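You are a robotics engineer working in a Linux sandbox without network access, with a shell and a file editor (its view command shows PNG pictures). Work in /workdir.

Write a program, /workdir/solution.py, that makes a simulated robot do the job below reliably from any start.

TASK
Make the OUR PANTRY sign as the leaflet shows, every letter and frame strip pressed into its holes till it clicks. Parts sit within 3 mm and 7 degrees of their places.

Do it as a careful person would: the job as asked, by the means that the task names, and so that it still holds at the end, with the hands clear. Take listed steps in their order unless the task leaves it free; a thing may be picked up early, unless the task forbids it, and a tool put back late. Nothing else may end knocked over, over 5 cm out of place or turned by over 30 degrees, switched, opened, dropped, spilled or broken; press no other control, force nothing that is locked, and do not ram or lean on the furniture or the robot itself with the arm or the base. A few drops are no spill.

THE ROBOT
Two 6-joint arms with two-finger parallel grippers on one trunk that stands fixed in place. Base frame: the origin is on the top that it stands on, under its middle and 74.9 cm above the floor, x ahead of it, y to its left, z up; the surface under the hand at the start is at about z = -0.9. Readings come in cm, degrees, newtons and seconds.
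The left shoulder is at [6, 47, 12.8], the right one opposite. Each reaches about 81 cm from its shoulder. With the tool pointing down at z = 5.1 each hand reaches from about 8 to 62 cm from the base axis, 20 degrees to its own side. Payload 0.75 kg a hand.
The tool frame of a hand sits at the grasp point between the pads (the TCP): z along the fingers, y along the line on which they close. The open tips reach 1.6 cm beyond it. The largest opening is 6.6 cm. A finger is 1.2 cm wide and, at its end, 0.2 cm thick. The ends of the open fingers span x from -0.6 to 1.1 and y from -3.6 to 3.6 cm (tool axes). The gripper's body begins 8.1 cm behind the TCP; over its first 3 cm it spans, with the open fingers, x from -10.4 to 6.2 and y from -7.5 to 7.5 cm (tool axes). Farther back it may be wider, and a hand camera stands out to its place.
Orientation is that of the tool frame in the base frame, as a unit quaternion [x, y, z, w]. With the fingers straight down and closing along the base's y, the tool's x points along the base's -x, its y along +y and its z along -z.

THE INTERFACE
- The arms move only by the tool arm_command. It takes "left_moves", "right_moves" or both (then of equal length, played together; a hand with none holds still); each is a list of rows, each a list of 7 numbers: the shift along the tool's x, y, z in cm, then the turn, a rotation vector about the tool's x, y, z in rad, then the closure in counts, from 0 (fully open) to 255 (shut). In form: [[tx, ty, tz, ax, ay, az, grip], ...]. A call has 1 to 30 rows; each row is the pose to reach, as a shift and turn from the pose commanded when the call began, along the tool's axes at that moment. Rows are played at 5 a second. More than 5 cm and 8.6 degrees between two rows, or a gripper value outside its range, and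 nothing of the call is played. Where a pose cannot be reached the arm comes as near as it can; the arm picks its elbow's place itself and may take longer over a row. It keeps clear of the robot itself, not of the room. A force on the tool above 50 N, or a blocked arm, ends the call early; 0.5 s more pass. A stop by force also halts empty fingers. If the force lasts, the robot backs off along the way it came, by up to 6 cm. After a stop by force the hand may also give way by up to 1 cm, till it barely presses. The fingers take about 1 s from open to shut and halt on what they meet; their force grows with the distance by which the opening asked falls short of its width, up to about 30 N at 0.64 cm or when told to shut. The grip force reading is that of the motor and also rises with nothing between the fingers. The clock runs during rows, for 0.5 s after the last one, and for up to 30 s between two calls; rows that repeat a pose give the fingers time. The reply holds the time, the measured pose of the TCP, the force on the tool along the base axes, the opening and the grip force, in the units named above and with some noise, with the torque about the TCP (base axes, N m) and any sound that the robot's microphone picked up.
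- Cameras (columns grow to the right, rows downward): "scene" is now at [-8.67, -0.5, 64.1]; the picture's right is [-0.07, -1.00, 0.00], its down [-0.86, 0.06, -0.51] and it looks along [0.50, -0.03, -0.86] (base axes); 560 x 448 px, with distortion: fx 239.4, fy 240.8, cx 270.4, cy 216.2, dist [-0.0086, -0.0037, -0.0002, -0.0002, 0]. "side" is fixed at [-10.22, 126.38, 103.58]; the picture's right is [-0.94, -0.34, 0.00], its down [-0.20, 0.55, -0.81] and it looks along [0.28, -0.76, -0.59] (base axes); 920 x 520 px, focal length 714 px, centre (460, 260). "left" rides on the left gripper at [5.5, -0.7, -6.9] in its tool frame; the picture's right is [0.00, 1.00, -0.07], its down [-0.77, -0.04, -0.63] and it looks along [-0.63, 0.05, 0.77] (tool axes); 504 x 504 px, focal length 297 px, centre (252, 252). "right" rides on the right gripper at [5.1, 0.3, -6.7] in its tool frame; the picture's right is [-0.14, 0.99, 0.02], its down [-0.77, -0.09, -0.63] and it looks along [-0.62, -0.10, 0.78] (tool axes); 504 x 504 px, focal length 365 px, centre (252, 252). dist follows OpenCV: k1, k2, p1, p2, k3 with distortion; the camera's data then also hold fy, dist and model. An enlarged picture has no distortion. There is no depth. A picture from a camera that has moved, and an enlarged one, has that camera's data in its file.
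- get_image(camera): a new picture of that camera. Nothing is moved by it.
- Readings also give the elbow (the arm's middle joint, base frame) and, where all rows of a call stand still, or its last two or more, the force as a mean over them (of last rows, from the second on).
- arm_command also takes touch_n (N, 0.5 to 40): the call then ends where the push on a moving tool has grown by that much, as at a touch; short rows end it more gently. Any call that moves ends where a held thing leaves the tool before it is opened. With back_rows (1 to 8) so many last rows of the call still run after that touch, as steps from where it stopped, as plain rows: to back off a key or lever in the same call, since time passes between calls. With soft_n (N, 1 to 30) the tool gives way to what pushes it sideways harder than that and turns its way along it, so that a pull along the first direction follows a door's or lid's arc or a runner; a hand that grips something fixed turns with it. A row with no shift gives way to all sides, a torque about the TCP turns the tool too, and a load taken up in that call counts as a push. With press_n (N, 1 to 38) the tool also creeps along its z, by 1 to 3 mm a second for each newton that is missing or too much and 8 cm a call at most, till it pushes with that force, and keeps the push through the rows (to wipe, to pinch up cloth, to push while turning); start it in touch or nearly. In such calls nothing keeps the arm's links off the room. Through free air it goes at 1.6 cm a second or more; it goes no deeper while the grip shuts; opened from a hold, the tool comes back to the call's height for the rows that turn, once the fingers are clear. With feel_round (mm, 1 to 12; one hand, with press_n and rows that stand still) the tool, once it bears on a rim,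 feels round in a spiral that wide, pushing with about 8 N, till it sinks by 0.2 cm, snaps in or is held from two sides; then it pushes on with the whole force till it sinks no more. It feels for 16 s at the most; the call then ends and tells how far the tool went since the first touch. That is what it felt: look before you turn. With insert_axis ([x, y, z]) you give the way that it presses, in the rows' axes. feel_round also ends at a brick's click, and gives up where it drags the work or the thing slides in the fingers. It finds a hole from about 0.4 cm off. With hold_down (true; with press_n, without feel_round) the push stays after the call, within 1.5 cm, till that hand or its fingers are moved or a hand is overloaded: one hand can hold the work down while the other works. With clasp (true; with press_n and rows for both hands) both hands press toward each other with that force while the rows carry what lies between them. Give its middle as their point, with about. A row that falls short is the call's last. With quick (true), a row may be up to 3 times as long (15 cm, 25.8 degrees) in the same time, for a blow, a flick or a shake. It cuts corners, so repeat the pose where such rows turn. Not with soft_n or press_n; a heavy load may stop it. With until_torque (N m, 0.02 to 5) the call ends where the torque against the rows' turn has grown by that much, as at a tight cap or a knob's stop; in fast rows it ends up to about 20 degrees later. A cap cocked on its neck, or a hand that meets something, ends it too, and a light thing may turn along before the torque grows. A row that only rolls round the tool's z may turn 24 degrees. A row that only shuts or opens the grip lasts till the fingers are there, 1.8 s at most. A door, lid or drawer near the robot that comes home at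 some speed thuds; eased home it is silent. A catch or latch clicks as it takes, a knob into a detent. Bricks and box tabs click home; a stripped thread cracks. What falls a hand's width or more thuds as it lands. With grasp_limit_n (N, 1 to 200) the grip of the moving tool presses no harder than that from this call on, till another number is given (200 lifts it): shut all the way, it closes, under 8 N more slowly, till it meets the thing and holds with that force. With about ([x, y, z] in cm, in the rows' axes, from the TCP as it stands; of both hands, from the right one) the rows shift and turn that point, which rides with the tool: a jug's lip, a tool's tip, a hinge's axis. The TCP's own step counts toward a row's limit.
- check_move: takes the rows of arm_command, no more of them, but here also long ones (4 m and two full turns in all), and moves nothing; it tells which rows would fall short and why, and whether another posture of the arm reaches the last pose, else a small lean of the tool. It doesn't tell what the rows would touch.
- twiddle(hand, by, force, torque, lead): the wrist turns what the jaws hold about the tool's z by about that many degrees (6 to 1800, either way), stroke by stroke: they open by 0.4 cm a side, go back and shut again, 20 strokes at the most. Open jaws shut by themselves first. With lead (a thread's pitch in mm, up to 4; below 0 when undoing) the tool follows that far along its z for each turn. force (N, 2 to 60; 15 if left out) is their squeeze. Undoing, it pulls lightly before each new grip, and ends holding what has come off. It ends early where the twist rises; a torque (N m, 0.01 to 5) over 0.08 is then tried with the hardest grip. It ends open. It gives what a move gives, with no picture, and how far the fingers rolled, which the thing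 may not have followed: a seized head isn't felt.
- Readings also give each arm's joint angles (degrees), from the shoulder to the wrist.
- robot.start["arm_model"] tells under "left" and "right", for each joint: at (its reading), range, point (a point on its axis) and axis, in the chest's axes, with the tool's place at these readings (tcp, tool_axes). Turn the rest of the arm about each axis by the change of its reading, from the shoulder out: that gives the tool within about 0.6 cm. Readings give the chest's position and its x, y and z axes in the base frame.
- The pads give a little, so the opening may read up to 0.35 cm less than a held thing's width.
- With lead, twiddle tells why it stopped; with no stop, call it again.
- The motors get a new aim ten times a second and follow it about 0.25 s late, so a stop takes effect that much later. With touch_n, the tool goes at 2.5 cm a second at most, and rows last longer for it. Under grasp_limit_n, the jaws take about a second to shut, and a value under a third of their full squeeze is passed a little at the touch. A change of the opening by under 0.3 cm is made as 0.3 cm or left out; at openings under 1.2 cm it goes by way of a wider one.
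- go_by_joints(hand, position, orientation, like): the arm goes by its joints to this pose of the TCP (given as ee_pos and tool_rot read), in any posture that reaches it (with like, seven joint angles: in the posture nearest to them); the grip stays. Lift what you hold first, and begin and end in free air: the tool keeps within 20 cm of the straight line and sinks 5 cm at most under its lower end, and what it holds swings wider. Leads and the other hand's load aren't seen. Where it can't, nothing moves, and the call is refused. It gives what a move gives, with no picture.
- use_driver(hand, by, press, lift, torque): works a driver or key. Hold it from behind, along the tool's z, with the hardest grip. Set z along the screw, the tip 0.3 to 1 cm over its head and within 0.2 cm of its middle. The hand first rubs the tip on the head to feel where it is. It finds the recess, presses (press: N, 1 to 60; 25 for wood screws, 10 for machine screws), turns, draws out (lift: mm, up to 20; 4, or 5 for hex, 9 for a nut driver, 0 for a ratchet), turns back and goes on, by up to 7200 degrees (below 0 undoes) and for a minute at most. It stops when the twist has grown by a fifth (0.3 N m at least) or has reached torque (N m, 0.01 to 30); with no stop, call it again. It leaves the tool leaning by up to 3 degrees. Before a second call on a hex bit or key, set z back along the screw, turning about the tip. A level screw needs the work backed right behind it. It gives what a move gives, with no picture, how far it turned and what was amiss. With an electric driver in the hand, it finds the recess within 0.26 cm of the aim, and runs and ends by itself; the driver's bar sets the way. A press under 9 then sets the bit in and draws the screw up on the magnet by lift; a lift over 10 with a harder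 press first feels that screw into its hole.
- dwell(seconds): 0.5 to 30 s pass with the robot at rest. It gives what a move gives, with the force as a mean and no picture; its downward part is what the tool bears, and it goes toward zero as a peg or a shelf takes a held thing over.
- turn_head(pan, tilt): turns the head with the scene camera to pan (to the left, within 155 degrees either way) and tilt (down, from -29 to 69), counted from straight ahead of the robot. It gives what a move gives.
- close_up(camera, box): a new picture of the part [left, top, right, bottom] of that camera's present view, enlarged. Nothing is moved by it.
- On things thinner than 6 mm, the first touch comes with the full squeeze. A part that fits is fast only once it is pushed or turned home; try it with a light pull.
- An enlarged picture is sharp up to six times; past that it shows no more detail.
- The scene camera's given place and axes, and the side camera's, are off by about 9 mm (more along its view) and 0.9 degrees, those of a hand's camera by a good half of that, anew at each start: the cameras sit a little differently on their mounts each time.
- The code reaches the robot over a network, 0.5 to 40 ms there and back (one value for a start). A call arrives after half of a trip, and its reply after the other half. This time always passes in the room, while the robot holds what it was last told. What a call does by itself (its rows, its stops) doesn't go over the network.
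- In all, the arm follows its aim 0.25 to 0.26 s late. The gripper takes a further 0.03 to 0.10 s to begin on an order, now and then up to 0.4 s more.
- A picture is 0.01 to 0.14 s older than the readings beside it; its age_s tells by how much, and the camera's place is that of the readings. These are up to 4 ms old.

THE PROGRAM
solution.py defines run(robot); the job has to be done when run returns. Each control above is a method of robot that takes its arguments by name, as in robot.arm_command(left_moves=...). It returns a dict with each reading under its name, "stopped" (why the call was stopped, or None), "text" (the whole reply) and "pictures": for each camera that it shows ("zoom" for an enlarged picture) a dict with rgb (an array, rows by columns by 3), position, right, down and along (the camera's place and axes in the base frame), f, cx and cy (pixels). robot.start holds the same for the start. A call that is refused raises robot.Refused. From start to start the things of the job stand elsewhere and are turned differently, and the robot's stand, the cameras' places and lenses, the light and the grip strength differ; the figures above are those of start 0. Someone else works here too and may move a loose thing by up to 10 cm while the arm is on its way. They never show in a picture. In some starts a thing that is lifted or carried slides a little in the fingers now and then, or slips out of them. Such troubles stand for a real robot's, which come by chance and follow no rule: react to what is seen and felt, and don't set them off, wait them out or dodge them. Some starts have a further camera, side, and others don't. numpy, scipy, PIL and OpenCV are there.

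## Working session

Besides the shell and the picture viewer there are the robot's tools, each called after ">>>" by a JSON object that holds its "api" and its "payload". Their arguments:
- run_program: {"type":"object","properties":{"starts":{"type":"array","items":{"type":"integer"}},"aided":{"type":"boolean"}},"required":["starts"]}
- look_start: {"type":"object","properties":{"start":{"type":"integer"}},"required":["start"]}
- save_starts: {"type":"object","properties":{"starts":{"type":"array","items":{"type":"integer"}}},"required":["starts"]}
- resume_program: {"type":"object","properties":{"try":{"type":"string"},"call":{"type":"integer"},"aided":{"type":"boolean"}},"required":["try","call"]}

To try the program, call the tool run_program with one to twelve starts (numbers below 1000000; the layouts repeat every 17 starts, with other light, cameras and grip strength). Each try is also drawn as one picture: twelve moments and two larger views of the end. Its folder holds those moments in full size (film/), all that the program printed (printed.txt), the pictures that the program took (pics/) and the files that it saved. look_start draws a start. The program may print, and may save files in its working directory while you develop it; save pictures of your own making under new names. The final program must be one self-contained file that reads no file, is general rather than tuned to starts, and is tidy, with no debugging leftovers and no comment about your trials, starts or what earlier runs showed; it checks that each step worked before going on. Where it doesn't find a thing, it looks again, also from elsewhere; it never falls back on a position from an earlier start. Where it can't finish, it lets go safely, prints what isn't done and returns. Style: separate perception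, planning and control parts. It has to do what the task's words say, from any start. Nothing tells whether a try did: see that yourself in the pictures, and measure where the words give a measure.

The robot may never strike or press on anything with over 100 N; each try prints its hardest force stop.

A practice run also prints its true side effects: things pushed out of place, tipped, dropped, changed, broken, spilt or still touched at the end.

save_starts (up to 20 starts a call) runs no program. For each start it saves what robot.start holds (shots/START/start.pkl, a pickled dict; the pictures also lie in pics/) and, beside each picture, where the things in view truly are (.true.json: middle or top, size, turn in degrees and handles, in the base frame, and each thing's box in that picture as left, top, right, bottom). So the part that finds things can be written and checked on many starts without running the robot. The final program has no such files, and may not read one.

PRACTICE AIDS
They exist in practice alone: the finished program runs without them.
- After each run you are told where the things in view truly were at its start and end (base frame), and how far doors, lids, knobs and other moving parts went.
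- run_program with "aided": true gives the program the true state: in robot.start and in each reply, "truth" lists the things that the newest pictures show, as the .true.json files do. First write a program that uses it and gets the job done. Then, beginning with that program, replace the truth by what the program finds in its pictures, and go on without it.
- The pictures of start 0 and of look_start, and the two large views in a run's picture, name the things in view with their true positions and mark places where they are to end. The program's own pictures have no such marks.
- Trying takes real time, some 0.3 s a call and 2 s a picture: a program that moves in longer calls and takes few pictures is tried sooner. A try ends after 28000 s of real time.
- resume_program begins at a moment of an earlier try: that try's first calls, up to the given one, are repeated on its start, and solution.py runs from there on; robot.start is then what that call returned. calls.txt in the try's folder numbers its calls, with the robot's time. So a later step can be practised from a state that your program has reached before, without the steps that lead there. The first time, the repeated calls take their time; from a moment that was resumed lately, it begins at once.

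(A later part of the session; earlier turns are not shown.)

```bash
cd /workdir && cat src/31_parts.py
```

```text
def find_edges(view, shade, edges, reach):
    """For each edge point: how far along its direction the picture shows the edge, and whether it is clear."""
    pixels, pixel = view.project(edges.points), 1 / view.pixels_per_cm(edges.points)
    way = view.project(edges.points + edges.lighter * pixel[:, None]) - pixels

    def grey(steps):
        return sample(view.grey(shade), pixels[:, None] + steps[..., None] * way[:, None])

    shares = np.linspace(-1, 1, 33)
    steps = np.maximum(reach / pixel, 2)[:, None] * shares
    best = ((grey(steps + 1) - grey(steps - 1)) * (1 - 0.3 * shares ** 2)).argmax(axis=1)
    step = steps[np.arange(len(best)), best]
    profile = grey(step[:, None] + np.arange(-2, 3))
    before, peak, after = (profile[:, 2:] - profile[:, :3]).T
    step = step + np.clip(0.5 * (before - after) / np.minimum(before - 2 * peak + after, -1e-6), -1, 1)
    clear = (peak > 3 + np.where(edges.outline, 0.1, 0.03) * profile[:, 3]) & (abs(shares[best]) < 1)
    return step * pixel, clear


def shown_edges(view, part, others):
    edges = part.edges_from(view.eye, others)
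    return edges[view.shows(view.project(edges.points), 5) & ((edges.points - view.eye) @ view.pose[:3, 2] > 1)]


def support(part, views, others=()):
    """The share of the part's edges that the pictures bear out; a short side counts as much as a long one."""
    hits, sides = [], []
    for view in views:
        edges = shown_edges(view, part, others)
        offsets, clear = find_edges(view, part.shape.shade, edges, 0.2)
        hits += list(clear & (abs(offsets) < 0.04 + 0.5 / view.pixels_per_cm(edges.points) + view.slack / 2))
        x, y, _ = (edges.lighter @ part.pose[:3, :3]).T
        sides += list(np.where(abs(x) > 0.6, x > 0, 2 + (y > 0)))
    counts = np.bincount(np.int32(sides), minlength=4)
    weights = np.minimum(counts, 12 if isinstance(part.shape, Shape) and not part.shape.is_letter else 1000)
    return (weights / np.maximum(counts, 1))[np.int32(sides)] @ hits / max(weights.sum(), 20)


def fit_part(guess, spread, views, others=(), frame=None, reach=0.45):
    """Lays a part's edges onto those in the pictures. The spread tells how far it may lie from the guess:
    in cm along and in degrees about the axes of the frame, or else the base axes at its middle."""
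    frame = make_pose(position=guess.middle) if frame is None else frame
    spread = np.r_[spread[:3], np.radians(spread[3:]), np.repeat([view.slack for view in views], 3)]
    state = np.zeros(len(spread))

    def moved(slip=0.0):
        return replace(guess, pose=shifted(frame @ from_vector(state) @ inv(frame) @ guess.pose, slip))

    for reach in np.geomspace(reach, 0.08, 5 + 2 * (reach > 0.6)):
        rows, misses, noises = [], [], []
        for index, view in enumerate(views):
            slip = slice(6 + 3 * index, 9 + 3 * index)
            edges = shown_edges(view, moved(state[slip]), others)
            offsets, clear = find_edges(view, guess.shape.shade, edges, reach)
            edges = edges[clear]
            local = edges.placed(inv(frame))
            block = np.zeros((len(edges.points), len(state)))
            block[:, :3], block[:, 3:6] = local.lighter, np.cross(local.points - state[:3], local.lighter)
            block[:, slip] = edges.lighter
            rows.append(block * spread)
            misses.append(offsets[clear] + block @ state)
            noises.append(np.hypot(0.4 / view.pixels_per_cm(edges.points), 0.03))
        rows, misses, noises = np.vstack(rows), np.concatenate(misses), np.concatenate(noises)
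        for tolerance in reach * np.array([1, 0.5, 0.3, 0.2]):
            left_over = (misses - rows @ (state / spread)) / np.maximum(tolerance, noises)
            weighted = rows.T / ((1 + left_over ** 2) * noises ** 2)
            state = spread * np.linalg.solve(weighted @ rows + np.eye(len(state)), weighted @ misses)
    part = moved()
    part.score = support(part, views, others)
    return part


def best_fit(guesses, spread, views, others=(), enough=0.9, **options):
    """The best of the fits from several guesses; it ends early with one that is good enough."""
    fits = []
    for guess in guesses:
        fits.append(fit_part(guess, spread, views, others, **options))
        if fits[-1].score >= enough:
            break
    return max(fits, key=lambda fit: fit.score + 0.03 * (fit is fits[0]))


class Patch:
    """A picture's gradients, laid flat on a level square round a centre, in which to look for a shape."""

    CELL = 0.2

    def __init__(self, view, shape, centre, reach):
        self.view, self.shape, self.centre = view, shape, centre
        self.reach, self.radius = int(reach / self.CELL), int((norm(shape.half_size) + 2) / self.CELL)
        cells = np.arange(-2 * (self.reach + self.radius), 2 * (self.reach + self.radius) + 1) * self.CELL / 2
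        pixels = view.project(centre + at_height(grid(cells, cells), 0)).reshape(len(cells), len(cells), 2)
        flat = cv2.GaussianBlur(np.log(sample(view.grey(shape.shade), pixels) + 15), (0, 0), 1.1)
        slopes = np.stack(np.gradient(flat), axis=-1)[::2, ::2] * view.shows(pixels[::2, ::2])[..., None]
        self.slopes = np.float32(slopes / (norm(slopes, axis=-1, keepdims=True) + 0.1))

    def matches(self, pose):
        """How well the shape's edges fit at each shift from the pose."""
        eye = self.view.eye
        edges = Part(self.shape, pose).edges_from(eye)
        flat = eye + (edges.points - eye) * (self.centre[2] - eye[2]) / (edges.points[:, 2:] - eye[2])
        cells = np.clip(np.int32(np.round((flat - self.centre)[:, :2] / self.CELL)) + self.radius, 0, 2 * self.radius)
        (top, left), (bottom, right) = cells.min(axis=0), cells.max(axis=0) + 1
        template = np.zeros((bottom - top, right - left, 2), np.float32)
        np.add.at(template, tuple((cells - (top, left)).T), unit(edges.lighter[:, :2]) / len(cells))
        window = self.slopes[top:bottom + 2 * self.reach, left:right + 2 * self.reach]
        return cv2.matchTemplate(window, template, cv2.TM_CCORR)

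    def candidates(self, poses, least):
        """Places for the shape, which is tried in each of a series of poses; the best come first."""
        poses = [shifted(pose, at_height(self.centre - transform(pose, self.shape.middle), 0)) for pose in poses]
        scores = np.array([self.matches(pose) for pose in poses])
        peaks = np.argwhere((scores >= maximum_filter(scores, (5, 9, 9))) & (scores > least))
        for peak in peaks[np.argsort(-scores[tuple(peaks.T)])]:
            shift = at_height((peak[1:] - self.reach) * self.CELL, 0)
            yield Part(self.shape, shifted(poses[peak[0]], shift), scores[tuple(peak)], self.view)


def find_body(view, shape, pose, reach, turn):
    """Looks for a large level body within a reach and a turn (degrees) of a pose."""
    poses = [pose @ make_pose(rot_z(angle * DEG)) for angle in np.arange(-turn, turn, 1.25)]
    candidates = Patch(view, shape, pose[:3, 3], reach).candidates(poses, 0.1)
    return best_fit([*itertools.islice(candidates, 6), Part(shape, pose)], (1, 1, 0.01, 0.01, 0.01, 3), [view])


def find_leaflet(view, sign, table):
    view.cover(transform(sign.pose, grid((-1, 1), (-1, 1), (-1, 0)) * np.r_[sign.shape.half_size + 0.3, 1.5]))
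    found = [find_body(view, Leaflet(), make_pose(position=(x, 0, table)), 18, 35) for x in (43, 57)]
    return max(found, key=lambda leaflet: leaflet.score)


def has_its_colour(part, bench):
    """Whether the part is darker than its ground, and greyer than wood if a letter, or redder if a strip."""
    edges = shown_edges(part.view, part, ())
    edges = edges[edges.outline]
    inner, outer = (np.median(sample(part.view.rgb, part.view.project(edges.points + step * edges.lighter)), axis=0)
                    for step in (-0.4, 0.4))
    red, green, blue = (inner + 3) / (outer + 3)
    part.colour = np.round([green, red / green, blue / red], 2)  # DEBUG
    on_sign = np.all(abs(transform(inv(bench.sign.pose), part.middle)[:2]) < bench.sign.shape.half_size + 1)
    return green < 0.8 and (blue > (0.8 if on_sign else 1.1) * red if part.shape.is_letter else red > 1.02 * green)


def overlap(part, other):
    """Whether the two parts claim the same piece of the picture."""
    reach = np.linspace(-0.9, 0.9, 9)
    inner = at_height(grid(reach, reach) * part.shape.half_size, part.shape.height / 2)
    inner = transform(part.pose, inner[part.shape.outline_distance(inner) < -0.1])
    return np.mean(other.hides(inner + 5 * unit(inner - part.view.eye), part.view.eye, 0.1)) > 0.5


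def lying_poses(shape, bench, any_way):
    """How a part may lie, at every turn: pegged into its holder, or else in any way on the table."""
    if not any_way:
        lies = [make_pose(position=UP * bench.holder_top)]
    elif shape.is_letter:
        lies = [shifted(rest, UP * bench.table) for rest, margin in shape.rests if margin > 6.5 * DEG]
    else:
        lies = [make_pose(rot_y(pitch * DEG), UP * bench.holder_top) for pitch in (-4, 0, 4)]
    turns = np.arange(0, 2 * np.pi if shape.is_letter else np.pi, min(0.45 / norm(shape.half_size), 9 * DEG))
    return [make_pose(rot_z(turn)) @ lie for lie in lies for turn in turns]


def likely_parts(bench, shape, tiles, known, any_way):
    """Fits of a shape at the likeliest places that no known part takes up."""
    poses, rough = lying_poses(shape, bench, any_way), []
    for view, centre, reach in tiles:
        candidates = Patch(view, shape, at_height(centre, bench.holder_top), reach).candidates(poses, 0.18)
        free = (part for part in itertools.islice(candidates, 400)
                if bench.leaflet.distance(part.middle) > 0 and not any(overlap(part, other) for other in known))
        rough += itertools.islice(free, 12)
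    rough = sorted(rough, key=lambda part: -part.score)[:24]
    spread = (1, 1, 0.3, 5, 5, 8) if any_way else (1, 1, 0.1, 1, 1, 8)
    return [fit_part(part, spread, [part.view], known) for part in rough]


def take_stock(bench, tiles, found=(), any_way=False):
    """Adds to the parts found those that the sign still lacks. A tile is a view, a centre and a reach."""
    def merit(part):
        return part.score - 0.15 * sum(part.shape is mirage.shape and norm(part.middle - mirage.middle) < 1.5
                                       for mirage in bench.mirages)

    found, seated = list(found), bench.seated
    for kinds in (['long strip'], ['short strip'], LETTER_OUTLINES):
        lacking = Counter(slot[0] for slot in bench.open_slots) - Counter(part.shape.kind for part in found)
        candidates = [part for kind in kinds if lacking[kind]
                      for part in likely_parts(bench, bench.shapes[kind], tiles, found + seated, any_way)]
        for part in sorted(candidates, key=merit, reverse=True):
            if part.score > .5 and not any(overlap(part, other) for other in found + seated) and (not has_its_colour(part, bench) or not lacking[part.shape.kind]): print('   spare', part.shape.kind, part.middle, round(part.score, 2), part.colour, has_its_colour(part, bench))  # DEBUG
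            if (lacking[part.shape.kind] and merit(part) > (0.55 if any_way else 0.72) and has_its_colour(part, bench)
                    and not any(overlap(part, other) for other in found + seated)):
                lacking[part.shape.kind] -= 1
                found.append(part)
    return found


def at_heights(part, heights):
    """The part moved along the line of sight on which it was found, with its middle at each height."""
    ray = part.middle - part.view.eye if part.view else UP
    return [replace(part, pose=shifted(part.pose, ray * (height - part.middle[2]) / ray[2])) for height in heights]


def rolled(part, angle):
    middle = make_pose(position=part.shape.middle)
    return replace(part, pose=part.pose @ middle @ make_pose(rot_x(angle)) @ inv(middle))


def peg_evidence(part, views):
    """How strongly the places of a strip's pegs stand out from what lies to either side of them."""
    along, evidence = part.pose[:3, 0], [0.0]
    for view, peg in itertools.product(views, part.shape.pegs):
        points = transform(part.pose, peg + grid((-0.2, 0, 0.2), (-0.15, 0.15), (-0.3, -0.45, -0.6)))
        points = points[~part.hides(points, view.eye) & view.shows(view.project(points), 12)]
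        if len(points) > 8:
            before, on, after = (np.log(sample(view.rgb, view.project(points + along * step)) + 15)
                                 for step in (-1, 0, 1))
            evidence.append(np.minimum(norm(on - before, axis=1), norm(on - after, axis=1)).mean())
    return np.mean(sorted(evidence)[-3:])


def pose_from_sides(part, views, bench):
    """How a part lies, from the picture in which it was found and pictures from other sides."""
    views = views + [part.view] * (part.view is not None)
    others = [other for other in bench.loose + bench.seated if other is not part]
    pegged = bench.holder_top + part.shape.height / 2
    guesses = at_heights(part, [part.middle[2], *(pegged + np.array([0, -0.7, -1.4, 0.7, 1.4, 2.1]))])
    seen = best_fit(guesses, (1, 1, 1, 12, 12, 12), views, others, reach=0.45 if part.shape.is_letter else 0.8)
    if not part.shape.is_letter:
        turned = [rolled(seen, k * np.pi / 2) for k in range(4)]
        print('   pegs', [(round(each.pose[2, 2], 2), round(peg_evidence(each, views), 2)) for each in turned])  # DEBUG
        seen = max(turned, key=lambda each: 0.13 if each.pose[2, 2] > 0.7 else peg_evidence(each, views))
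        seen = fit_part(seen, (1, 1, 1, 12, 12, 12), views, others)
    print('   sides', part.shape.kind, round(seen.score, 2), seen.middle - UP * pegged, seen.pose[2, :3])  # DEBUG
    axis = abs(seen.pose[2, :3]).argmax()
    if abs(seen.pose[2, axis]) > np.cos(4 * DEG) and (part.shape.is_letter or abs(seen.pose[2, 0]) < 1.2 * DEG):
        level = turn_onto(seen.pose[:3, axis] * seen.pose[2, axis], UP) @ seen.pose[:3, :3]
        middle = at_height(seen.middle, pegged) if axis == 2 and abs(seen.middle[2] - pegged) < 0.3 else seen.middle
        seen.pose = make_pose(level, middle - level @ part.shape.middle)
    return seen


def between_fingers(pose, hold):
    """A held part's pose in the tool frame, centred and squared by the pads."""
    ends = make_pose(position=FINGER_END)
    offset = to_vector(inv(ends) @ pose @ hold.tool @ ends) * (1, 0, 1, 1, 1, 0)
    return ends @ from_vector(offset) @ inv(ends) @ inv(hold.tool)


def pose_in_hand(load, hold, tool, views):
    """The held part, with its pose in the tool frame as the pictures show it; it may have slid."""
    ends = tool @ make_pose(position=FINGER_END)
    guess = inv(ends) @ tool @ between_fingers(load.pose, hold)
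    slides = [np.zeros(6), *(side * step for step in np.diag([0.5, 0, 0.4, 0, 0.15, 0])[::2] for side in (1, -1))]
    seen = best_fit([Part(load.shape, ends @ from_vector(slide) @ guess) for slide in slides],
                    (0.3, 0.03, 0.12, 2, 4, 2), views, enough=0.75, frame=ends)
    return replace(seen, pose=inv(tool) @ seen.pose)


class Eyes:
    """Takes the pictures, and marks in each where the arms are in the way."""

    def __init__(self, link, kinematics):
        self.link, self.kinematics = link, kinematics
        self.overview = None

    def turn_head(self, pan, tilt):
        self.link.call('turn_head', pan=pan, tilt=tilt)
        self.link.call('dwell', seconds=0.5)
        picture = self.link.call('get_image', camera='scene')['pictures']['scene']
        self.overview = View(picture, stated_pose(picture))

    def scene(self, point, width):
        """An enlarged picture from the head that shows so wide a field round a point."""
        size = self.overview.size
        half = size * min(width * self.overview.pixels_per_cm(point) / size[0], 1) / 2
        centre = np.clip(self.overview.project(point), half, size - half)
        box = [int(value) for value in (*(centre - half), *(centre + half))]
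        view = View(self.link.call('close_up', camera='scene', box=box)['pictures']['zoom'], self.overview.pose, 0.06)
        for hand in HANDS:
            self._cover_arm(view, hand)
        return view

    def hand(self, hand):
        """A picture from a hand's camera, and the joint readings at which it was taken."""
        kinematics = self.kinematics[hand]
        picture = self.link.call('get_image', camera=hand)['pictures'][hand]
        q = kinematics.inverse(stated_pose(picture) @ inv(kinematics.stated_mount))
        view = View(picture, kinematics.tool_pose(q) @ kinematics.mount, 0.02)
        self._cover_fingers(view, hand, q, 0.12)
        self._cover_arm(view, other_hand(hand))
        return view, q

    def _cover_fingers(self, view, hand, q, margin):
        for hull in finger_hulls(self.link.readings[hand + '_finger_gap'] + 0.1, margin):
            view.cover(transform(self.kinematics[hand].tool_pose(q), hull))

    def _cover_arm(self, view, hand):
        q = self.kinematics[hand].joints_in(self.link.readings)
        self._cover_fingers(view, hand, q, 0.3)
        view.cover_balls(self.kinematics[hand].balls(q, self.link.readings[hand + '_finger_gap']))
```

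```bash
cd /workdir && sed -n 30,48p src/10_kitdata.py && cat src/40_planning.py
```

```text
           (0.55, -2.26), (-0.55, -2.23), (-0.55, -0.42)]],
}
LETTER_PEGS = {
    'O': [(-1.1, 1.6), (1.1, -1.61)], 'U': [(-1.16, -1.68), (1.64, 1.92)],
    'R': [(-1.66, 1.82), (1.34, -1.78)], 'P': [(-1.52, -1.83), (1.1, 1.67)],
    'A': [(-1.49, -1.89), (0.32, 1.91)], 'N': [(-1.55, 1.8), (1.56, -1.8)],
    'T': [(-1.59, 1.91), (0.21, -1.89)], 'Y': [(-1.39, 1.85), (0.16, -1.84)],
}
# Where parallel fingers hold each letter: middle (x, y), closing direction in degrees, width, and a cost.
LETTER_GRIPS = {
    'O': [(0, 0, 0, 4.18, 0), (0, 0, 90, 4.71, 0.2)],
    'U': [(0, 0.3, 0, 4.08, 0), (-1.44, 0.7, 0, 1.19, 1), (1.44, 0.7, 0, 1.19, 1)],
    'R': [(-0.12, 0.75, 0, 3.85, 0), (-1.45, 0, 90, 4.38, 0.5)],
    'P': [(0, 0.75, 0, 3.86, 0), (-1.3, 0, 90, 4.52, 0.5)],
    'A': [(-0.2, -1.68, 17.6, 3.89, 0), (0.2, -1.68, -17.6, 3.89, 0), (-0.77, 0, 90, 4.61, 0.4)],
    'N': [(0, 0.2, 0, 3.86, 0), (-1.35, 0, 90, 4.42, 0.5), (1.35, 0, 90, 4.42, 0.5)],
    'T': [(0, 0, 90, 4.63, 0), (0, -0.3, 0, 1.18, 0.2)],
    'Y': [(0, -1.45, 0, 1.1, 0), (-0.72, 0, 90, 4.51, 0.6)],
}
# ======================================================================================
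# Planning
# ======================================================================================

HOVER = 3.6  # a part this far over its seat clears all others with its pegs
HANDOVER_COST, SET_DOWN_COST = 8.0, 6.0


@dataclass(eq=False)
class Hold:
    """A hand's grip on a part: the tool's pose in the part's frame and the width between the fingers."""
    hand: str
    tool: np.ndarray
    width: float
    cost: float


def grips_of(shape):
    """Middle, closing direction, width and cost of each grip, and the direction from which the fingers come."""
    if shape.is_letter:
        return [(np.array([x, y, 0]) * shape.scale + shape.middle, rot_z(turn * DEG)[:, 0], width * shape.scale,
                 cost, side * UP) for x, y, turn, width, cost in LETTER_GRIPS[shape.kind] for side in (1, -1)]
    return [(shape.middle + (x, 0, 0), rot_x(k * np.pi / 2)[:, 1], (2 * shape.half_size[1], shape.height)[k % 2],
             x ** 2 * shape.half_size[0] / 120, rot_x(k * np.pi / 2)[:, 2])
            for x in (0, -2, 2, -4, 4) for k in range(4)]


def holds_of(shape):
    """Each grip with either hand, either way round, leaning about the closing direction."""
    holds = []
    for (middle, closing, width, cost, above), way, lean in itertools.product(
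            grips_of(shape), (1, -1), np.arange(-45, 46, 15) * DEG):
        rotation = np.column_stack([np.cross(above, way * closing), way * closing, -above]) @ rot_y(lean)
        thickness = shape.height if abs(above[2]) > 0.5 else 2 * shape.half_size[1]
        depth = thickness / 2 - 0.38 - 0.4 * abs(np.sin(lean))
        tool = make_pose(rotation, middle - above * depth) @ make_pose(position=-FINGER_END)
        if shape.distance(transform(tool, finger_points(width + 0.3))).min() > 0.04:
            holds += [Hold(hand, tool, width, cost + (lean / (30 * DEG)) ** 2) for hand in HANDS]
    return holds


def finger_points(gap):
    """Points on the lower part of both fingers, in the tool frame."""
    sections = np.array([finger_section(back) for back in (0, 0.5, 1.0, 1.6, 2.4)])
    halfway = (sections + np.roll(sections, 1, axis=1)) / 2
    return np.vstack(on_fingers(np.vstack([*sections, *halfway]), gap))


@dataclass
class Route:
    """How a part gets to its slot: the hold to begin with, where that takes the part, and the hold after it."""
    cost: float
    hold: Hold
    target: np.ndarray
    action: str  # 'insert', 'hand over' or 'set down'
    next_hold: Hold = None


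class Planner:
    def __init__(self, bench, kinematics):
        self.bench, self.kinematics = bench, kinematics
        self.holds = {shape: holds_of(shape) for shape in bench.shapes.values()}
        self._handovers = {}

    # ----- room -----

    def room(self, balls):
        """The least gap between the balls and the leaflet or the robot's trunk."""
        points = balls[:, :3]
        gaps = [distance_to_segment(points, np.array(a), np.array(b)) - radius for a, b, radius in TRUNK]
        return (np.min([*gaps, self.bench.leaflet.distance(points)], axis=0) - balls[:, 3]).min()

    def arm_room(self, hand, q, gap=FULL_GAP):
        balls = self.kinematics[hand].balls(q, gap)
        return min(self.room(balls), (balls[:, 2] - balls[:, 3]).min() - self.bench.table + 1.0)

    def finger_play(self, hold, part, others):
        """How far each finger may open beside the part without meeting its neighbours; 0 if it does not fit."""
        near = [other for other in others if other.distance((part.pose @ hold.tool)[:3, 3]) < 6]
        for play in (0.6, 0.45, 0.3, 0.2):
            points = transform(part.pose @ hold.tool, finger_points(hold.width + 2 * play))
            if min(other.distance(points).min() for other in [part, *near]) > 0.45 * play:
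                return play
        return 0.0

    def hold_cost(self, hold, part, others=None):
        """How awkward the hold is on a part that lies among the others, or is in the air if there are none."""
        tool, kinematics = part.pose @ hold.tool, self.kinematics[hold.hand]
        if tool[2, 2] > (-0.5 if others is None else -0.64):
            return np.inf
        q = kinematics.joints_for(tool)
        if q is None or abs(q[5]) > 168 * DEG:
            return np.inf
        outward = at_height(unit(tool[:2, 3] - kinematics.shoulder[:2]) * 0.5, HOVER + 1)
        if kinematics.joints_for(shifted(tool, outward)) is None:
            return np.inf
        room = self.arm_room(hold.hand, q, hold.width + 1)
        play = 0.6 if others is None else self.finger_play(hold, part, others)
        if room < -0.3 or play == 0:
            return np.inf
        return 4 * (0.6 - play) + max(2.5 - room, 0) ** 2 + max(55 - q[2] / DEG, 0) / 25 + 0.1 * abs(q[5])

    def hold_costs(self, shape, pose, others=None):
        return np.array([self.hold_cost(hold, Part(shape, pose), others) for hold in self.holds[shape]])

    # ----- routes -----

    def _handover_stations(self, shape):
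        """Poses of a strip in the air, with the cost of each hold that comes from its arm's own side."""
        holds = self.holds[shape]
        sides = np.array([self.kinematics[hold.hand].side for hold in holds])
        approaches = np.array([hold.tool[:3, 2] for hold in holds])
        for turn, roll in grid(np.arange(0, 360, 90), np.arange(0, 360, 45)) * DEG:
            pose = make_pose(rot_z(turn) @ rot_x(roll), (27, 0, self.bench.table + 9)) @ make_pose(position=-shape.middle)
            yield pose, np.where(approaches @ pose[1, :3] * sides < -0.2, self.hold_costs(shape, pose), np.inf)

    def _bare_spots(self, count=4):
        """Spots on the table or the sign with room for a letter, those best within reach of both arms first."""
        bench = self.bench
        spots = at_height(grid(np.arange(12, 46), np.arange(-16, 17)), bench.sign.pose[2, 3])
        local = transform(inv(bench.sign.pose), spots)
        beyond_rim = (abs(local[:, :2]) - bench.sign.shape.half_size).max(axis=1)
        on_sign = (beyond_rim < -3.3) & (cKDTree(SIGN_HOLES * bench.scale).query(local)[0] > 3.5)
        free = on_sign | (beyond_rim > 4.5)
        for part in bench.loose + bench.seated:
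            free &= part.distance(spots) > 4.2
        for mark in bench.holder_marks:
            free &= on_sign | (mark.distance(spots) > 7)
        spots[~on_sign, 2] = bench.table
        chosen = []
        for spot in sorted(spots[free], key=lambda spot: max(norm(spot - k.shoulder) for k in self.kinematics.values())):
            if all(norm(spot - other) > 6 for other in chosen) and self.room(np.array([[*spot, 0]])) > 11:
                chosen.append(spot)
        return chosen[:count]

    def _set_down_stations(self, shape, on_edge):
        """Steady poses of a letter on the bare spots, with the cost of each hold."""
        others = self.bench.loose + self.bench.seated
        for spot, (rest, margin), turn in itertools.product(self._bare_spots(), shape.rests, range(0, 360, 45)):
            if margin > 12 * DEG and rest[2, 2] > (-0.5 if on_edge else 0.92):
                pose = make_pose(rot_z(turn * DEG), spot) @ rest
                yield pose, self.hold_costs(shape, pose, others) + 10 * (1 - rest[2, 2])

    def _handover_costs(self, shape):
        """For each two holds, the cost of having both on the part at once."""
        holds = self.holds[shape]
        balls = np.array([hand_balls(hold.tool, hold.width + 2) for hold in holds])
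        gaps = np.array([ball_gap(each, balls) for each in balls])
        places = np.array([transform(hold.tool, FINGER_END)[0] for hold in holds])
        hands = np.array([hold.hand for hold in holds])
        fits = (gaps > 2.0) & (abs(places[:, None] - places) > 3.5) & (hands[:, None] != hands)
        return np.where(fits, HANDOVER_COST + np.maximum(4 - gaps, 0), np.inf)

    def route(self, part, slot, hold=None):
        """The cheapest way of a part into its slot, with up to two changes of hold; None if there is none.
        A hold is given if the part is in a hand already."""
        shape, holds = part.shape, self.holds[part.shape]
        others = [other for other in self.bench.loose + self.bench.seated if other is not part]
        own = np.array([each.cost for each in holds])
        start = self.hold_costs(shape, part.pose, others) if hold is None else np.where(
            [each is hold for each in holds], 0.0, np.inf)
        goals = self.bench.goals(slot)
        finish = np.array([self.hold_costs(shape, goal, others) for goal in goals]) + own
        turning = np.array([norm(difference(goal, part.pose)[3:]) for goal in goals]) * shape.half_size[0] / 20
        direct = start + finish + turning[:, None]
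        goal, first = np.unravel_index(direct.argmin(), direct.shape)
        routes = [Route(direct.min(), holds[first], goals[goal], 'insert')]
        if direct.min() > SET_DOWN_COST + 1:
            routes += self._indirect_routes(part, start + own, finish.min(axis=0), own)
        return min((route for route in routes if np.isfinite(route.cost)), key=lambda route: route.cost, default=None)

    def _indirect_routes(self, part, start, remaining, own):
        shape, holds = part.shape, self.holds[part.shape]
        if shape.is_letter:
            action, change = 'set down', np.full((len(holds), len(holds)), SET_DOWN_COST)
            stations = list(self._set_down_stations(shape, on_edge=part.pose[2, 2] < 0.5))
        else:
            if shape not in self._handovers:
                self._handovers[shape] = self._handover_costs(shape), list(self._handover_stations(shape))
            action, (change, stations) = 'hand over', self._handovers[shape]
        for _ in range(2):
            after_change = remaining
            for pose, costs in stations:
                onward = change + costs + after_change
                total = costs + onward.min(axis=1)
                first = (start + total).argmin()
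                yield Route(start[first] + total[first], holds[first], pose, action, holds[onward[first].argmin()])
                remaining = np.minimum(remaining, total + own)

    def choose(self, slot):
        """The loose part for a slot, with its route; of two like parts, the one that suits both slots best."""
        parts = [part for part in self.bench.loose if part.shape.kind == slot[0]]
        twins = [other for other in self.bench.open_slots if other[0] == slot[0] and other != slot]
        options = []
        for part in parts:
            route = self.route(part, slot)
            later = [self.route(other, twin) for other in parts if other is not part for twin in twins]
            if route:
                options.append((route.cost + sum(each.cost if each else 100 for each in later), part, route))
        if not options:
            raise Setback(f'no hand can bring a {slot[0]} to its place' if parts else f'no {slot[0]} is in sight')
        return min(options, key=lambda option: option[0])[1:]

    # ----- paths -----

    def path(self, hand, start, end, load=None):
        """Joint readings from one posture to another, clear of the leaflet and the trunk.
        The load is a part with its pose in the tool frame."""
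        kinematics = self.kinematics[hand]
        carried = on_fingers(FINGER_END, FULL_GAP) if load is None else transform(load.pose, np.vstack(
            [load.shape.corners * (share, 1, 1) for share in (1, 0.66, 0.33, 0)]))

        def room(q):
            points = transform(kinematics.tool_pose(q), carried)
            return min(self.arm_room(hand, q), self.room(np.column_stack([points, np.zeros(len(points))])))

        shares = np.linspace(0, 1, 21)
        wanted = np.minimum(np.minimum(room(start) + 6 * shares, room(end) + 6 * shares[::-1]) - 0.2, 2.0)
        bulges = sorted(grid((0, -4, 4, -9, 9), (0, 8 * kinematics.side), (0, 5, 12)), key=norm)
        options = []
        for bulge, timing in itertools.product(bulges, (0, 1, -1)):
            way = self._way(kinematics, start, end, shares, carried, bulge, timing)
            if way is not None:
                options.append((min(room(q) - least for q, least in zip(way, wanted)), way))
                if options[-1][0] >= 0:
                    return way
        spare, way = max(options, key=lambda option: option[0], default=(-np.inf, None))
        if spare < -1.2:
            raise Setback(f'no free path for the {hand} hand')
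        return way

    @staticmethod
    def _way(kinematics, start, end, shares, carried, bulge, timing):
        """The tool turns as if the joints moved evenly, while what it carries keeps to a level, bulged line."""
        def anchor(tool):
            points = transform(tool, carried)
            return at_height(points.mean(axis=0), points[:, 2].min())

        first, last = anchor(kinematics.tool_pose(start)), anchor(kinematics.tool_pose(end))
        way = [start]
        for share in shares[1:-1]:
            even = start + (share + timing * share * (1 - share)) * (end - start)
            tool = kinematics.tool_pose(even)
            shift = first + share * (last - first) + np.sin(np.pi * share) * bulge - anchor(tool)
            reached = (kinematics.joints_for(shifted(tool, shift * (part, part, 1))) for part in (1, 0.7, 0.35, 0))
            way.append(next((q for q in reached if q is not None), None))
            if way[-1] is None or abs(way[-1] - way[-2]).max() > 45 * DEG:
                return None
        return np.array(way + [end])

    # ----- looking and pressing -----

    def viewpoint(self, hand, point, direction, distance):
        """Joints with which the hand's camera sees a point from a direction, clear of its fingers; or None."""
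        kinematics, options = self.kinematics[hand], []
        for turn, lean in grid(np.arange(0, 360, 30), (0, 12, 24)) * DEG:
            sight = rot_y(-lean)[:, 2]
            upright = rot_z(turn) @ DOWN
            rotation = turn_onto(upright @ sight, -direction) @ upright
            tool = make_pose(rotation, point + distance * direction - rotation @ kinematics.mount[:3, 3])
            q = kinematics.joints_for(tool)
            if q is not None and abs(q[5]) < 160 * DEG and self.arm_room(hand, q) > 2.5:
                options.append((3 * rotation[2, 2] + 0.2 * abs(q[5]) - 2 * lean, q))
        return min(options, key=lambda option: option[0], default=(0, None))[1]

    def calibration_postures(self, hand, view, count):
        """Widely differing postures in which the hand's camera (the view, in the tool frame) sees most holes."""
        kinematics, sign = self.kinematics[hand], self.bench.sign.pose
        holes, random, postures = transform(sign, SIGN_HOLES * self.bench.scale), np.random.default_rng(1), []
        for _ in range(2500):
            place = np.array([random.uniform(18, 42), 0, self.bench.table + random.uniform(9, 19)])
            place[1] = random.uniform(*sorted((sign[1, 3] - 10 * kinematics.side, 28 * kinematics.side)))
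            aim = sign[:3, 3] + random.normal(0, 5, 3) - place
            tool = make_pose(rot_z(np.arctan2(aim[1], aim[0])) @ DOWN @ rot_y(random.uniform(-22, 22) * DEG)
                             @ rot_x(random.uniform(-18, 18) * DEG), place)
            q = kinematics.joints_for(tool)
            if q is None or q[2] < 38 * DEG or q[4] > 115 * DEG or abs(q[5]) > 160 * DEG:
                continue
            seen = transform(inv(tool), holes)
            seen = view.shows(view.project(seen), 25) & (norm(seen - view.eye, axis=1) < 38)
            if seen.sum() >= 16 and self.arm_room(hand, q) > 5:
                postures.append(q)
        if len(postures) < count:
            raise Setback(f'the {hand} camera cannot get a view of the sign')
        scaled = np.array(postures) / np.std(postures, axis=0)
        chosen = [norm(scaled - scaled.mean(axis=0), axis=1).argmin()]
        while len(chosen) < count:
            chosen.append(np.min([norm(scaled - scaled[k], axis=1) for k in chosen], axis=0).argmax())
        return sorted((postures[k] for k in chosen), key=lambda q: q[5])


def press_site(shape, rotation, point):
    """The pose (in the part's frame) and the opening at which both finger ends bear on the part's face,
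    as evenly as may be round a point."""
    ends = finger_section(0)[1:3] * (1, 0, 1) @ rotation.T
    end = ends.mean(axis=0) if abs(rotation[2, 0]) < 0.1 else ends[ends[:, 2].argmin()]
    steps = np.arange(-2, 2.01, 0.1)
    options = grid(steps, steps, np.r_[0, np.arange(1.3, 4, 0.2)])
    middles, half_gaps = at_height(point[:2] + options[:, :2], shape.height), options[:, 2:] / 2 * rotation[:, 1]
    inside = np.min([-shape.outline_distance(middles + side * half_gaps) for side in (-1, 1)], axis=0)
    best = (norm(options[:, :2], axis=1) + 0.05 * options[:, 2] + 8 * np.maximum(0.45 - inside, 0)).argmin()
    return make_pose(rotation, middles[best] - end), options[best, 2]
```

```bash
cd /workdir && cat src/50_control.py
```

```text
# ======================================================================================
# Control
# ======================================================================================

ROW_TIME = 0.2


class Link:
    """The robot, with its latest readings and a count of the clicks heard."""

    def __init__(self, robot):
        self.robot, self.readings, self.clicks = robot, robot.start, 0

    def call(self, name, **arguments):
        try:
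            reply = getattr(self.robot, name)(**arguments)
        except self.robot.Refused as refusal:
            raise Setback(f'{name} was refused: {refusal}') from refusal
        heard = ' '.join(line for line in reply['text'].splitlines() if line.startswith('heard'))
        self.clicks += heard.count('snap') + heard.count('click')
        if 'left_ee_pos' in reply:
            self.readings = reply
            extra = [l for l in reply['text'].split('\n') if not l.startswith(('t:', 'left_', 'right_', 'chest', 'head ', 'left joints allow', 'right joints allow'))]  # DEBUG
            if extra or reply['stopped']: print('   !!', extra, reply['stopped'])  # DEBUG
        return reply


class Lag:
    """Learns how far each soft joint comes to rest from its command, by its load and its heading."""

    SAG = np.array([0, 1.3, 0.45, 0.35, 0.35, 0]) * DEG
    FRICTION = np.array([0.11, 0.7, 0.42, 0.17, 0.18, 0.2]) * DEG
    SCATTER = np.array([0.08, 0.13, 0.14, 0.12, 0.13, 0.12]) * DEG

    def __init__(self):
        self.weights = np.column_stack([self.SAG, -self.FRICTION, np.zeros((6, 2))])
        spread = np.column_stack([self.SAG * 0.5, np.outer(self.FRICTION, [0.4, 0.3, 0.3])])
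        self.covariance = np.array([np.diag(row ** 2) for row in spread])

    @staticmethod
    def _features(load, heading):
        return np.column_stack([load, heading, heading * abs(load), np.ones(6)])

    def expected(self, load, heading):
        return (self.weights * self._features(load, heading)).sum(axis=1)

    def learn(self, load, heading, miss, travel):
        features = self._features(load, heading)
        for joint in np.flatnonzero(heading):
            covariance, row = self.covariance[joint], features[joint]
            covariance += np.diag([0, 1, 0, 1]) * (self.FRICTION[joint] * (0.04 + min(travel / 200, 0.1))) ** 2
            gain = covariance @ row / (row @ covariance @ row + self.SCATTER[joint] ** 2)
            self.weights[joint] += gain * np.clip(miss[joint], -DEG, DEG)
            covariance -= np.outer(gain, row @ covariance)


class Arm:
    """Moves one arm along paths of joint readings, making up for its sag and friction."""

    DEAD_BAND = np.array([0.06, 0.1, 0.08, 0.12, 0.12, 0.15]) * DEG  # a joint nearer its aim is left alone
    GIVE = np.array([0.15, 0.15, 0.2, 0.6, 0.6, 0.6]) * DEG / 100  # for each N cm

    def __init__(self, link, kinematics):
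        self.link, self.kinematics, self.hand = link, kinematics, kinematics.hand
        self.lag, self.opening = Lag(), FULL_GAP
        self._lose_track()

    @property
    def q(self):
        return self.kinematics.joints_in(self.link.readings)

    @property
    def pose(self):
        return self.kinematics.tool_pose(self.q)

    @property
    def gap(self):
        return self.link.readings[self.hand + '_finger_gap']

    @property
    def force(self):
        readings = self.link.readings
        return np.array(readings.get(self.hand + '_mean force', readings[self.hand + '_force']))

    def joints_for(self, pose):
        q = self.kinematics.joints_for(pose)
        if q is None:
            raise Setback(f'a pose is out of reach of the {self.hand} hand')
        return q

    def _lose_track(self):
        self.aim, self.tracked = self.q, False
        self.command = self.kinematics.forward(self.aim)

    def jump(self, q):
        """Goes through free air by the robot's own planner, which also fixes the commanded pose."""
        pose = self.kinematics.forward(q - self.lag.expected(self.kinematics.load(q), np.zeros(6)))
        reply = self.link.call('go_by_joints', hand=self.hand, position=pose[:3, 3].tolist(),
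                               orientation=Rotation.from_matrix(pose[:3, :3]).as_quat().tolist())
        self.command, self.aim, self.tracked = pose, q, True
        self._check(reply)

    def _check(self, reply):
        if reply['stopped'] or 'out of reach' in reply['text']:
            self._lose_track()
            raise Setback(f'the {self.hand} arm stopped: {reply["stopped"] or "out of reach"}')

    def _play(self, targets):
        """Plays commanded poses, one a row."""
        grip = float(np.clip(255 * (1 - self.opening / FULL_GAP), 0, 255))
        poses = []
        for pose in targets:
            last = poses[-1] if poses else self.command
            step = difference(pose, last)
            count = int(max(norm(step[:3]) / 4.5, norm(step[3:]) / (7.5 * DEG))) + 1
            poses += [nudged(last, step * (k + 1) / count) for k in range(count)]
        while poses:
            steps = [to_vector(inv(self.command) @ pose) for pose in poses[:30]]
            steps = list(itertools.takewhile(lambda step: norm(step[3:]) < 2.6, steps))
            reply = self.link.call('arm_command', **{self.hand + '_moves': [[*step.tolist(), grip] for step in steps]})
            self.command, poses = poses[len(steps) - 1], poses[len(steps):]
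            self._check(reply)

    def follow(self, path, free=True, push=0.0, rest=1):
        """Follows joint readings row by row; push is added to the commands. In free air it learns its lag."""
        load, reached, heading, commands = self.kinematics.load, self.q, np.zeros(6), []
        travel = 40 * abs(path[-1] - reached)[:5].max()
        for q in path:
            heading = np.where(abs(q - reached) > self.DEAD_BAND, np.sign(q - reached), heading)
            reached = np.where((q - reached) * heading > 0, q, reached)
            commands.append(self.kinematics.forward(q + push - self.lag.expected(load(q), heading)))
        self.aim = path[-1]
        self._play(commands + commands[-1:] * rest)
        if free:
            self.lag.learn(load(self.aim), heading, self.q - self.aim, travel)

    @staticmethod
    def _eased(rows):
        """Shares of a way that takes so many rows at full speed, with a gentle start and end."""
        count = int(np.ceil(rows + min(2 * rows, 1.9)))
        speeds = np.minimum(np.minimum(np.arange(1, count + 1) / 2, np.arange(count, 0, -1) ** 1.5 / 5), 1)
        return np.cumsum(speeds) / speeds.sum()

    def travel(self, way, speed):
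        """Runs through a list of joint readings at an even pace."""
        poses = [self.kinematics.forward(q) for q in way]
        steps = [difference(*pair) for pair in zip(poses[1:], poses)]
        marks = np.cumsum([0] + [max(norm(step[:3]) / speed, norm(step[3:]) / 0.62, 1e-3) for step in steps])
        times = self._eased(marks[-1] / ROW_TIME) * marks[-1]
        self.follow(np.column_stack([np.interp(times, marks, angles) for angles in np.transpose(way)]))

    def glide(self, pose, speed=8.0, **options):
        """Takes the tool to a true pose along a straight line."""
        start = self.kinematics.tool_pose(self.aim)
        step = difference(pose, start)
        rows = max(norm(step[:3]), norm(step[3:]) * 20, 1e-3) / speed / ROW_TIME
        self.follow([self.joints_for(nudged(start, share * step)) for share in self._eased(rows)], **options)

    def miss(self, pose, points):
        """How far points that ride with the tool are from where they would be with the tool at the pose."""
        return transform(self.pose, points) - transform(pose, points)

    def home_in(self, pose, points, tolerance, axis=UP):
        """Comes to a pose along an axis in free air, and corrects till the points are on their line."""
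        self.glide(shifted(pose, axis * 0.6))
        for back in (0.25, 0.15, 0.1, 0.05, 0, 0):
            self.glide(shifted(pose, axis * back), speed=3)
            print('   home', back, self.miss(pose, points).ravel())  # DEBUG
            if norm(np.cross(self.miss(pose, points), axis), axis=1).max() < tolerance:
                break

    def set_opening(self, opening):
        self.opening = min(opening, FULL_GAP)
        self._play([self.command] * 2)

    def press(self, point, limit, slide):
        """Presses straight down on a point, harder and harder till a click, and tells whether one came.
        It gives up at the limit of force, or when the tool has sunk by the slide."""
        start, clicks = self.pose, self.link.clicks
        q = self.joints_for(shifted(start, -0.2 * UP))
        force = 7.0
        while self.link.clicks == clicks and force < 1.5 * limit:
            self.follow([q], free=False, push=-force * self.GIVE * self.kinematics.jacobian(q, point)[2], rest=2)
            print('   press', force, difference(self.pose, start)[:3], self.force)  # DEBUG
            if norm(self.force) > limit - 2 or start[2, 3] - self.pose[2, 3] > slide:
                break
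            force += np.clip((limit - norm(self.force)) / 2, 3, 7)
        self.follow([self.q], free=False)
        return self.link.clicks > clicks


def slide_between(arm, goal, load):
    """Lowers a strip that only just fits between two others: one end first, up against its neighbour."""
    ends = transform(load.pose, load.shape.corners)
    height = load.shape.height

    def tool(along, up, pitch):
        return goal @ make_pose(rot_y(pitch * DEG), (along, 0, up)) @ inv(load.pose)

    arm.home_in(tool(-0.4, height + 0.6, 3.2), ends, 0.2)
    for step in ((-0.4, height + 0.05, 3.2), (0.1, height, 3.2), (0.2, height - 0.15, 2), (0.2, height - 0.4, 0)):
        arm.glide(tool(*step), speed=2, free=False)
        print('   slide', step, to_vector(inv(goal) @ arm.pose @ load.pose) * [1, 1, 1, 57, 57, 57], arm.force)  # DEBUG


def lower_pegs(arm, goal, load, nudges):
    """Lowers a held part till its pegs are in their holes, trying each nudge (x, y, turn) of the goal."""
    shape = load.shape
    tips = transform(load.pose, shape.peg_tips)
    for x, y, turn in nudges:
        tried = goal @ make_pose(rot_z(turn), (x, y, 0))
        seat = tried @ inv(load.pose)
        if shape.kind == 'short strip':
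            slide_between(arm, tried, load)
            arm.glide(shifted(seat, UP * (shape.peg_length + 0.25)), speed=2, free=False)
        else:
            arm.home_in(shifted(seat, UP * (shape.peg_length + 0.2)), tips, 0.09)
        for height in (0.7, 0.45, 0.2, -0.1):
            arm.glide(shifted(seat, UP * height), speed=3, free=False)
            left = arm.miss(seat, tips)[:, 2].mean()
            print('   down', height, arm.miss(seat, tips).ravel(), arm.force)  # DEBUG
            if left > height + 0.42:
                break
        if left < 0.33:
            return True
        arm.glide(shifted(seat, UP * (left + 0.7)), speed=3, free=False)
    return False
```

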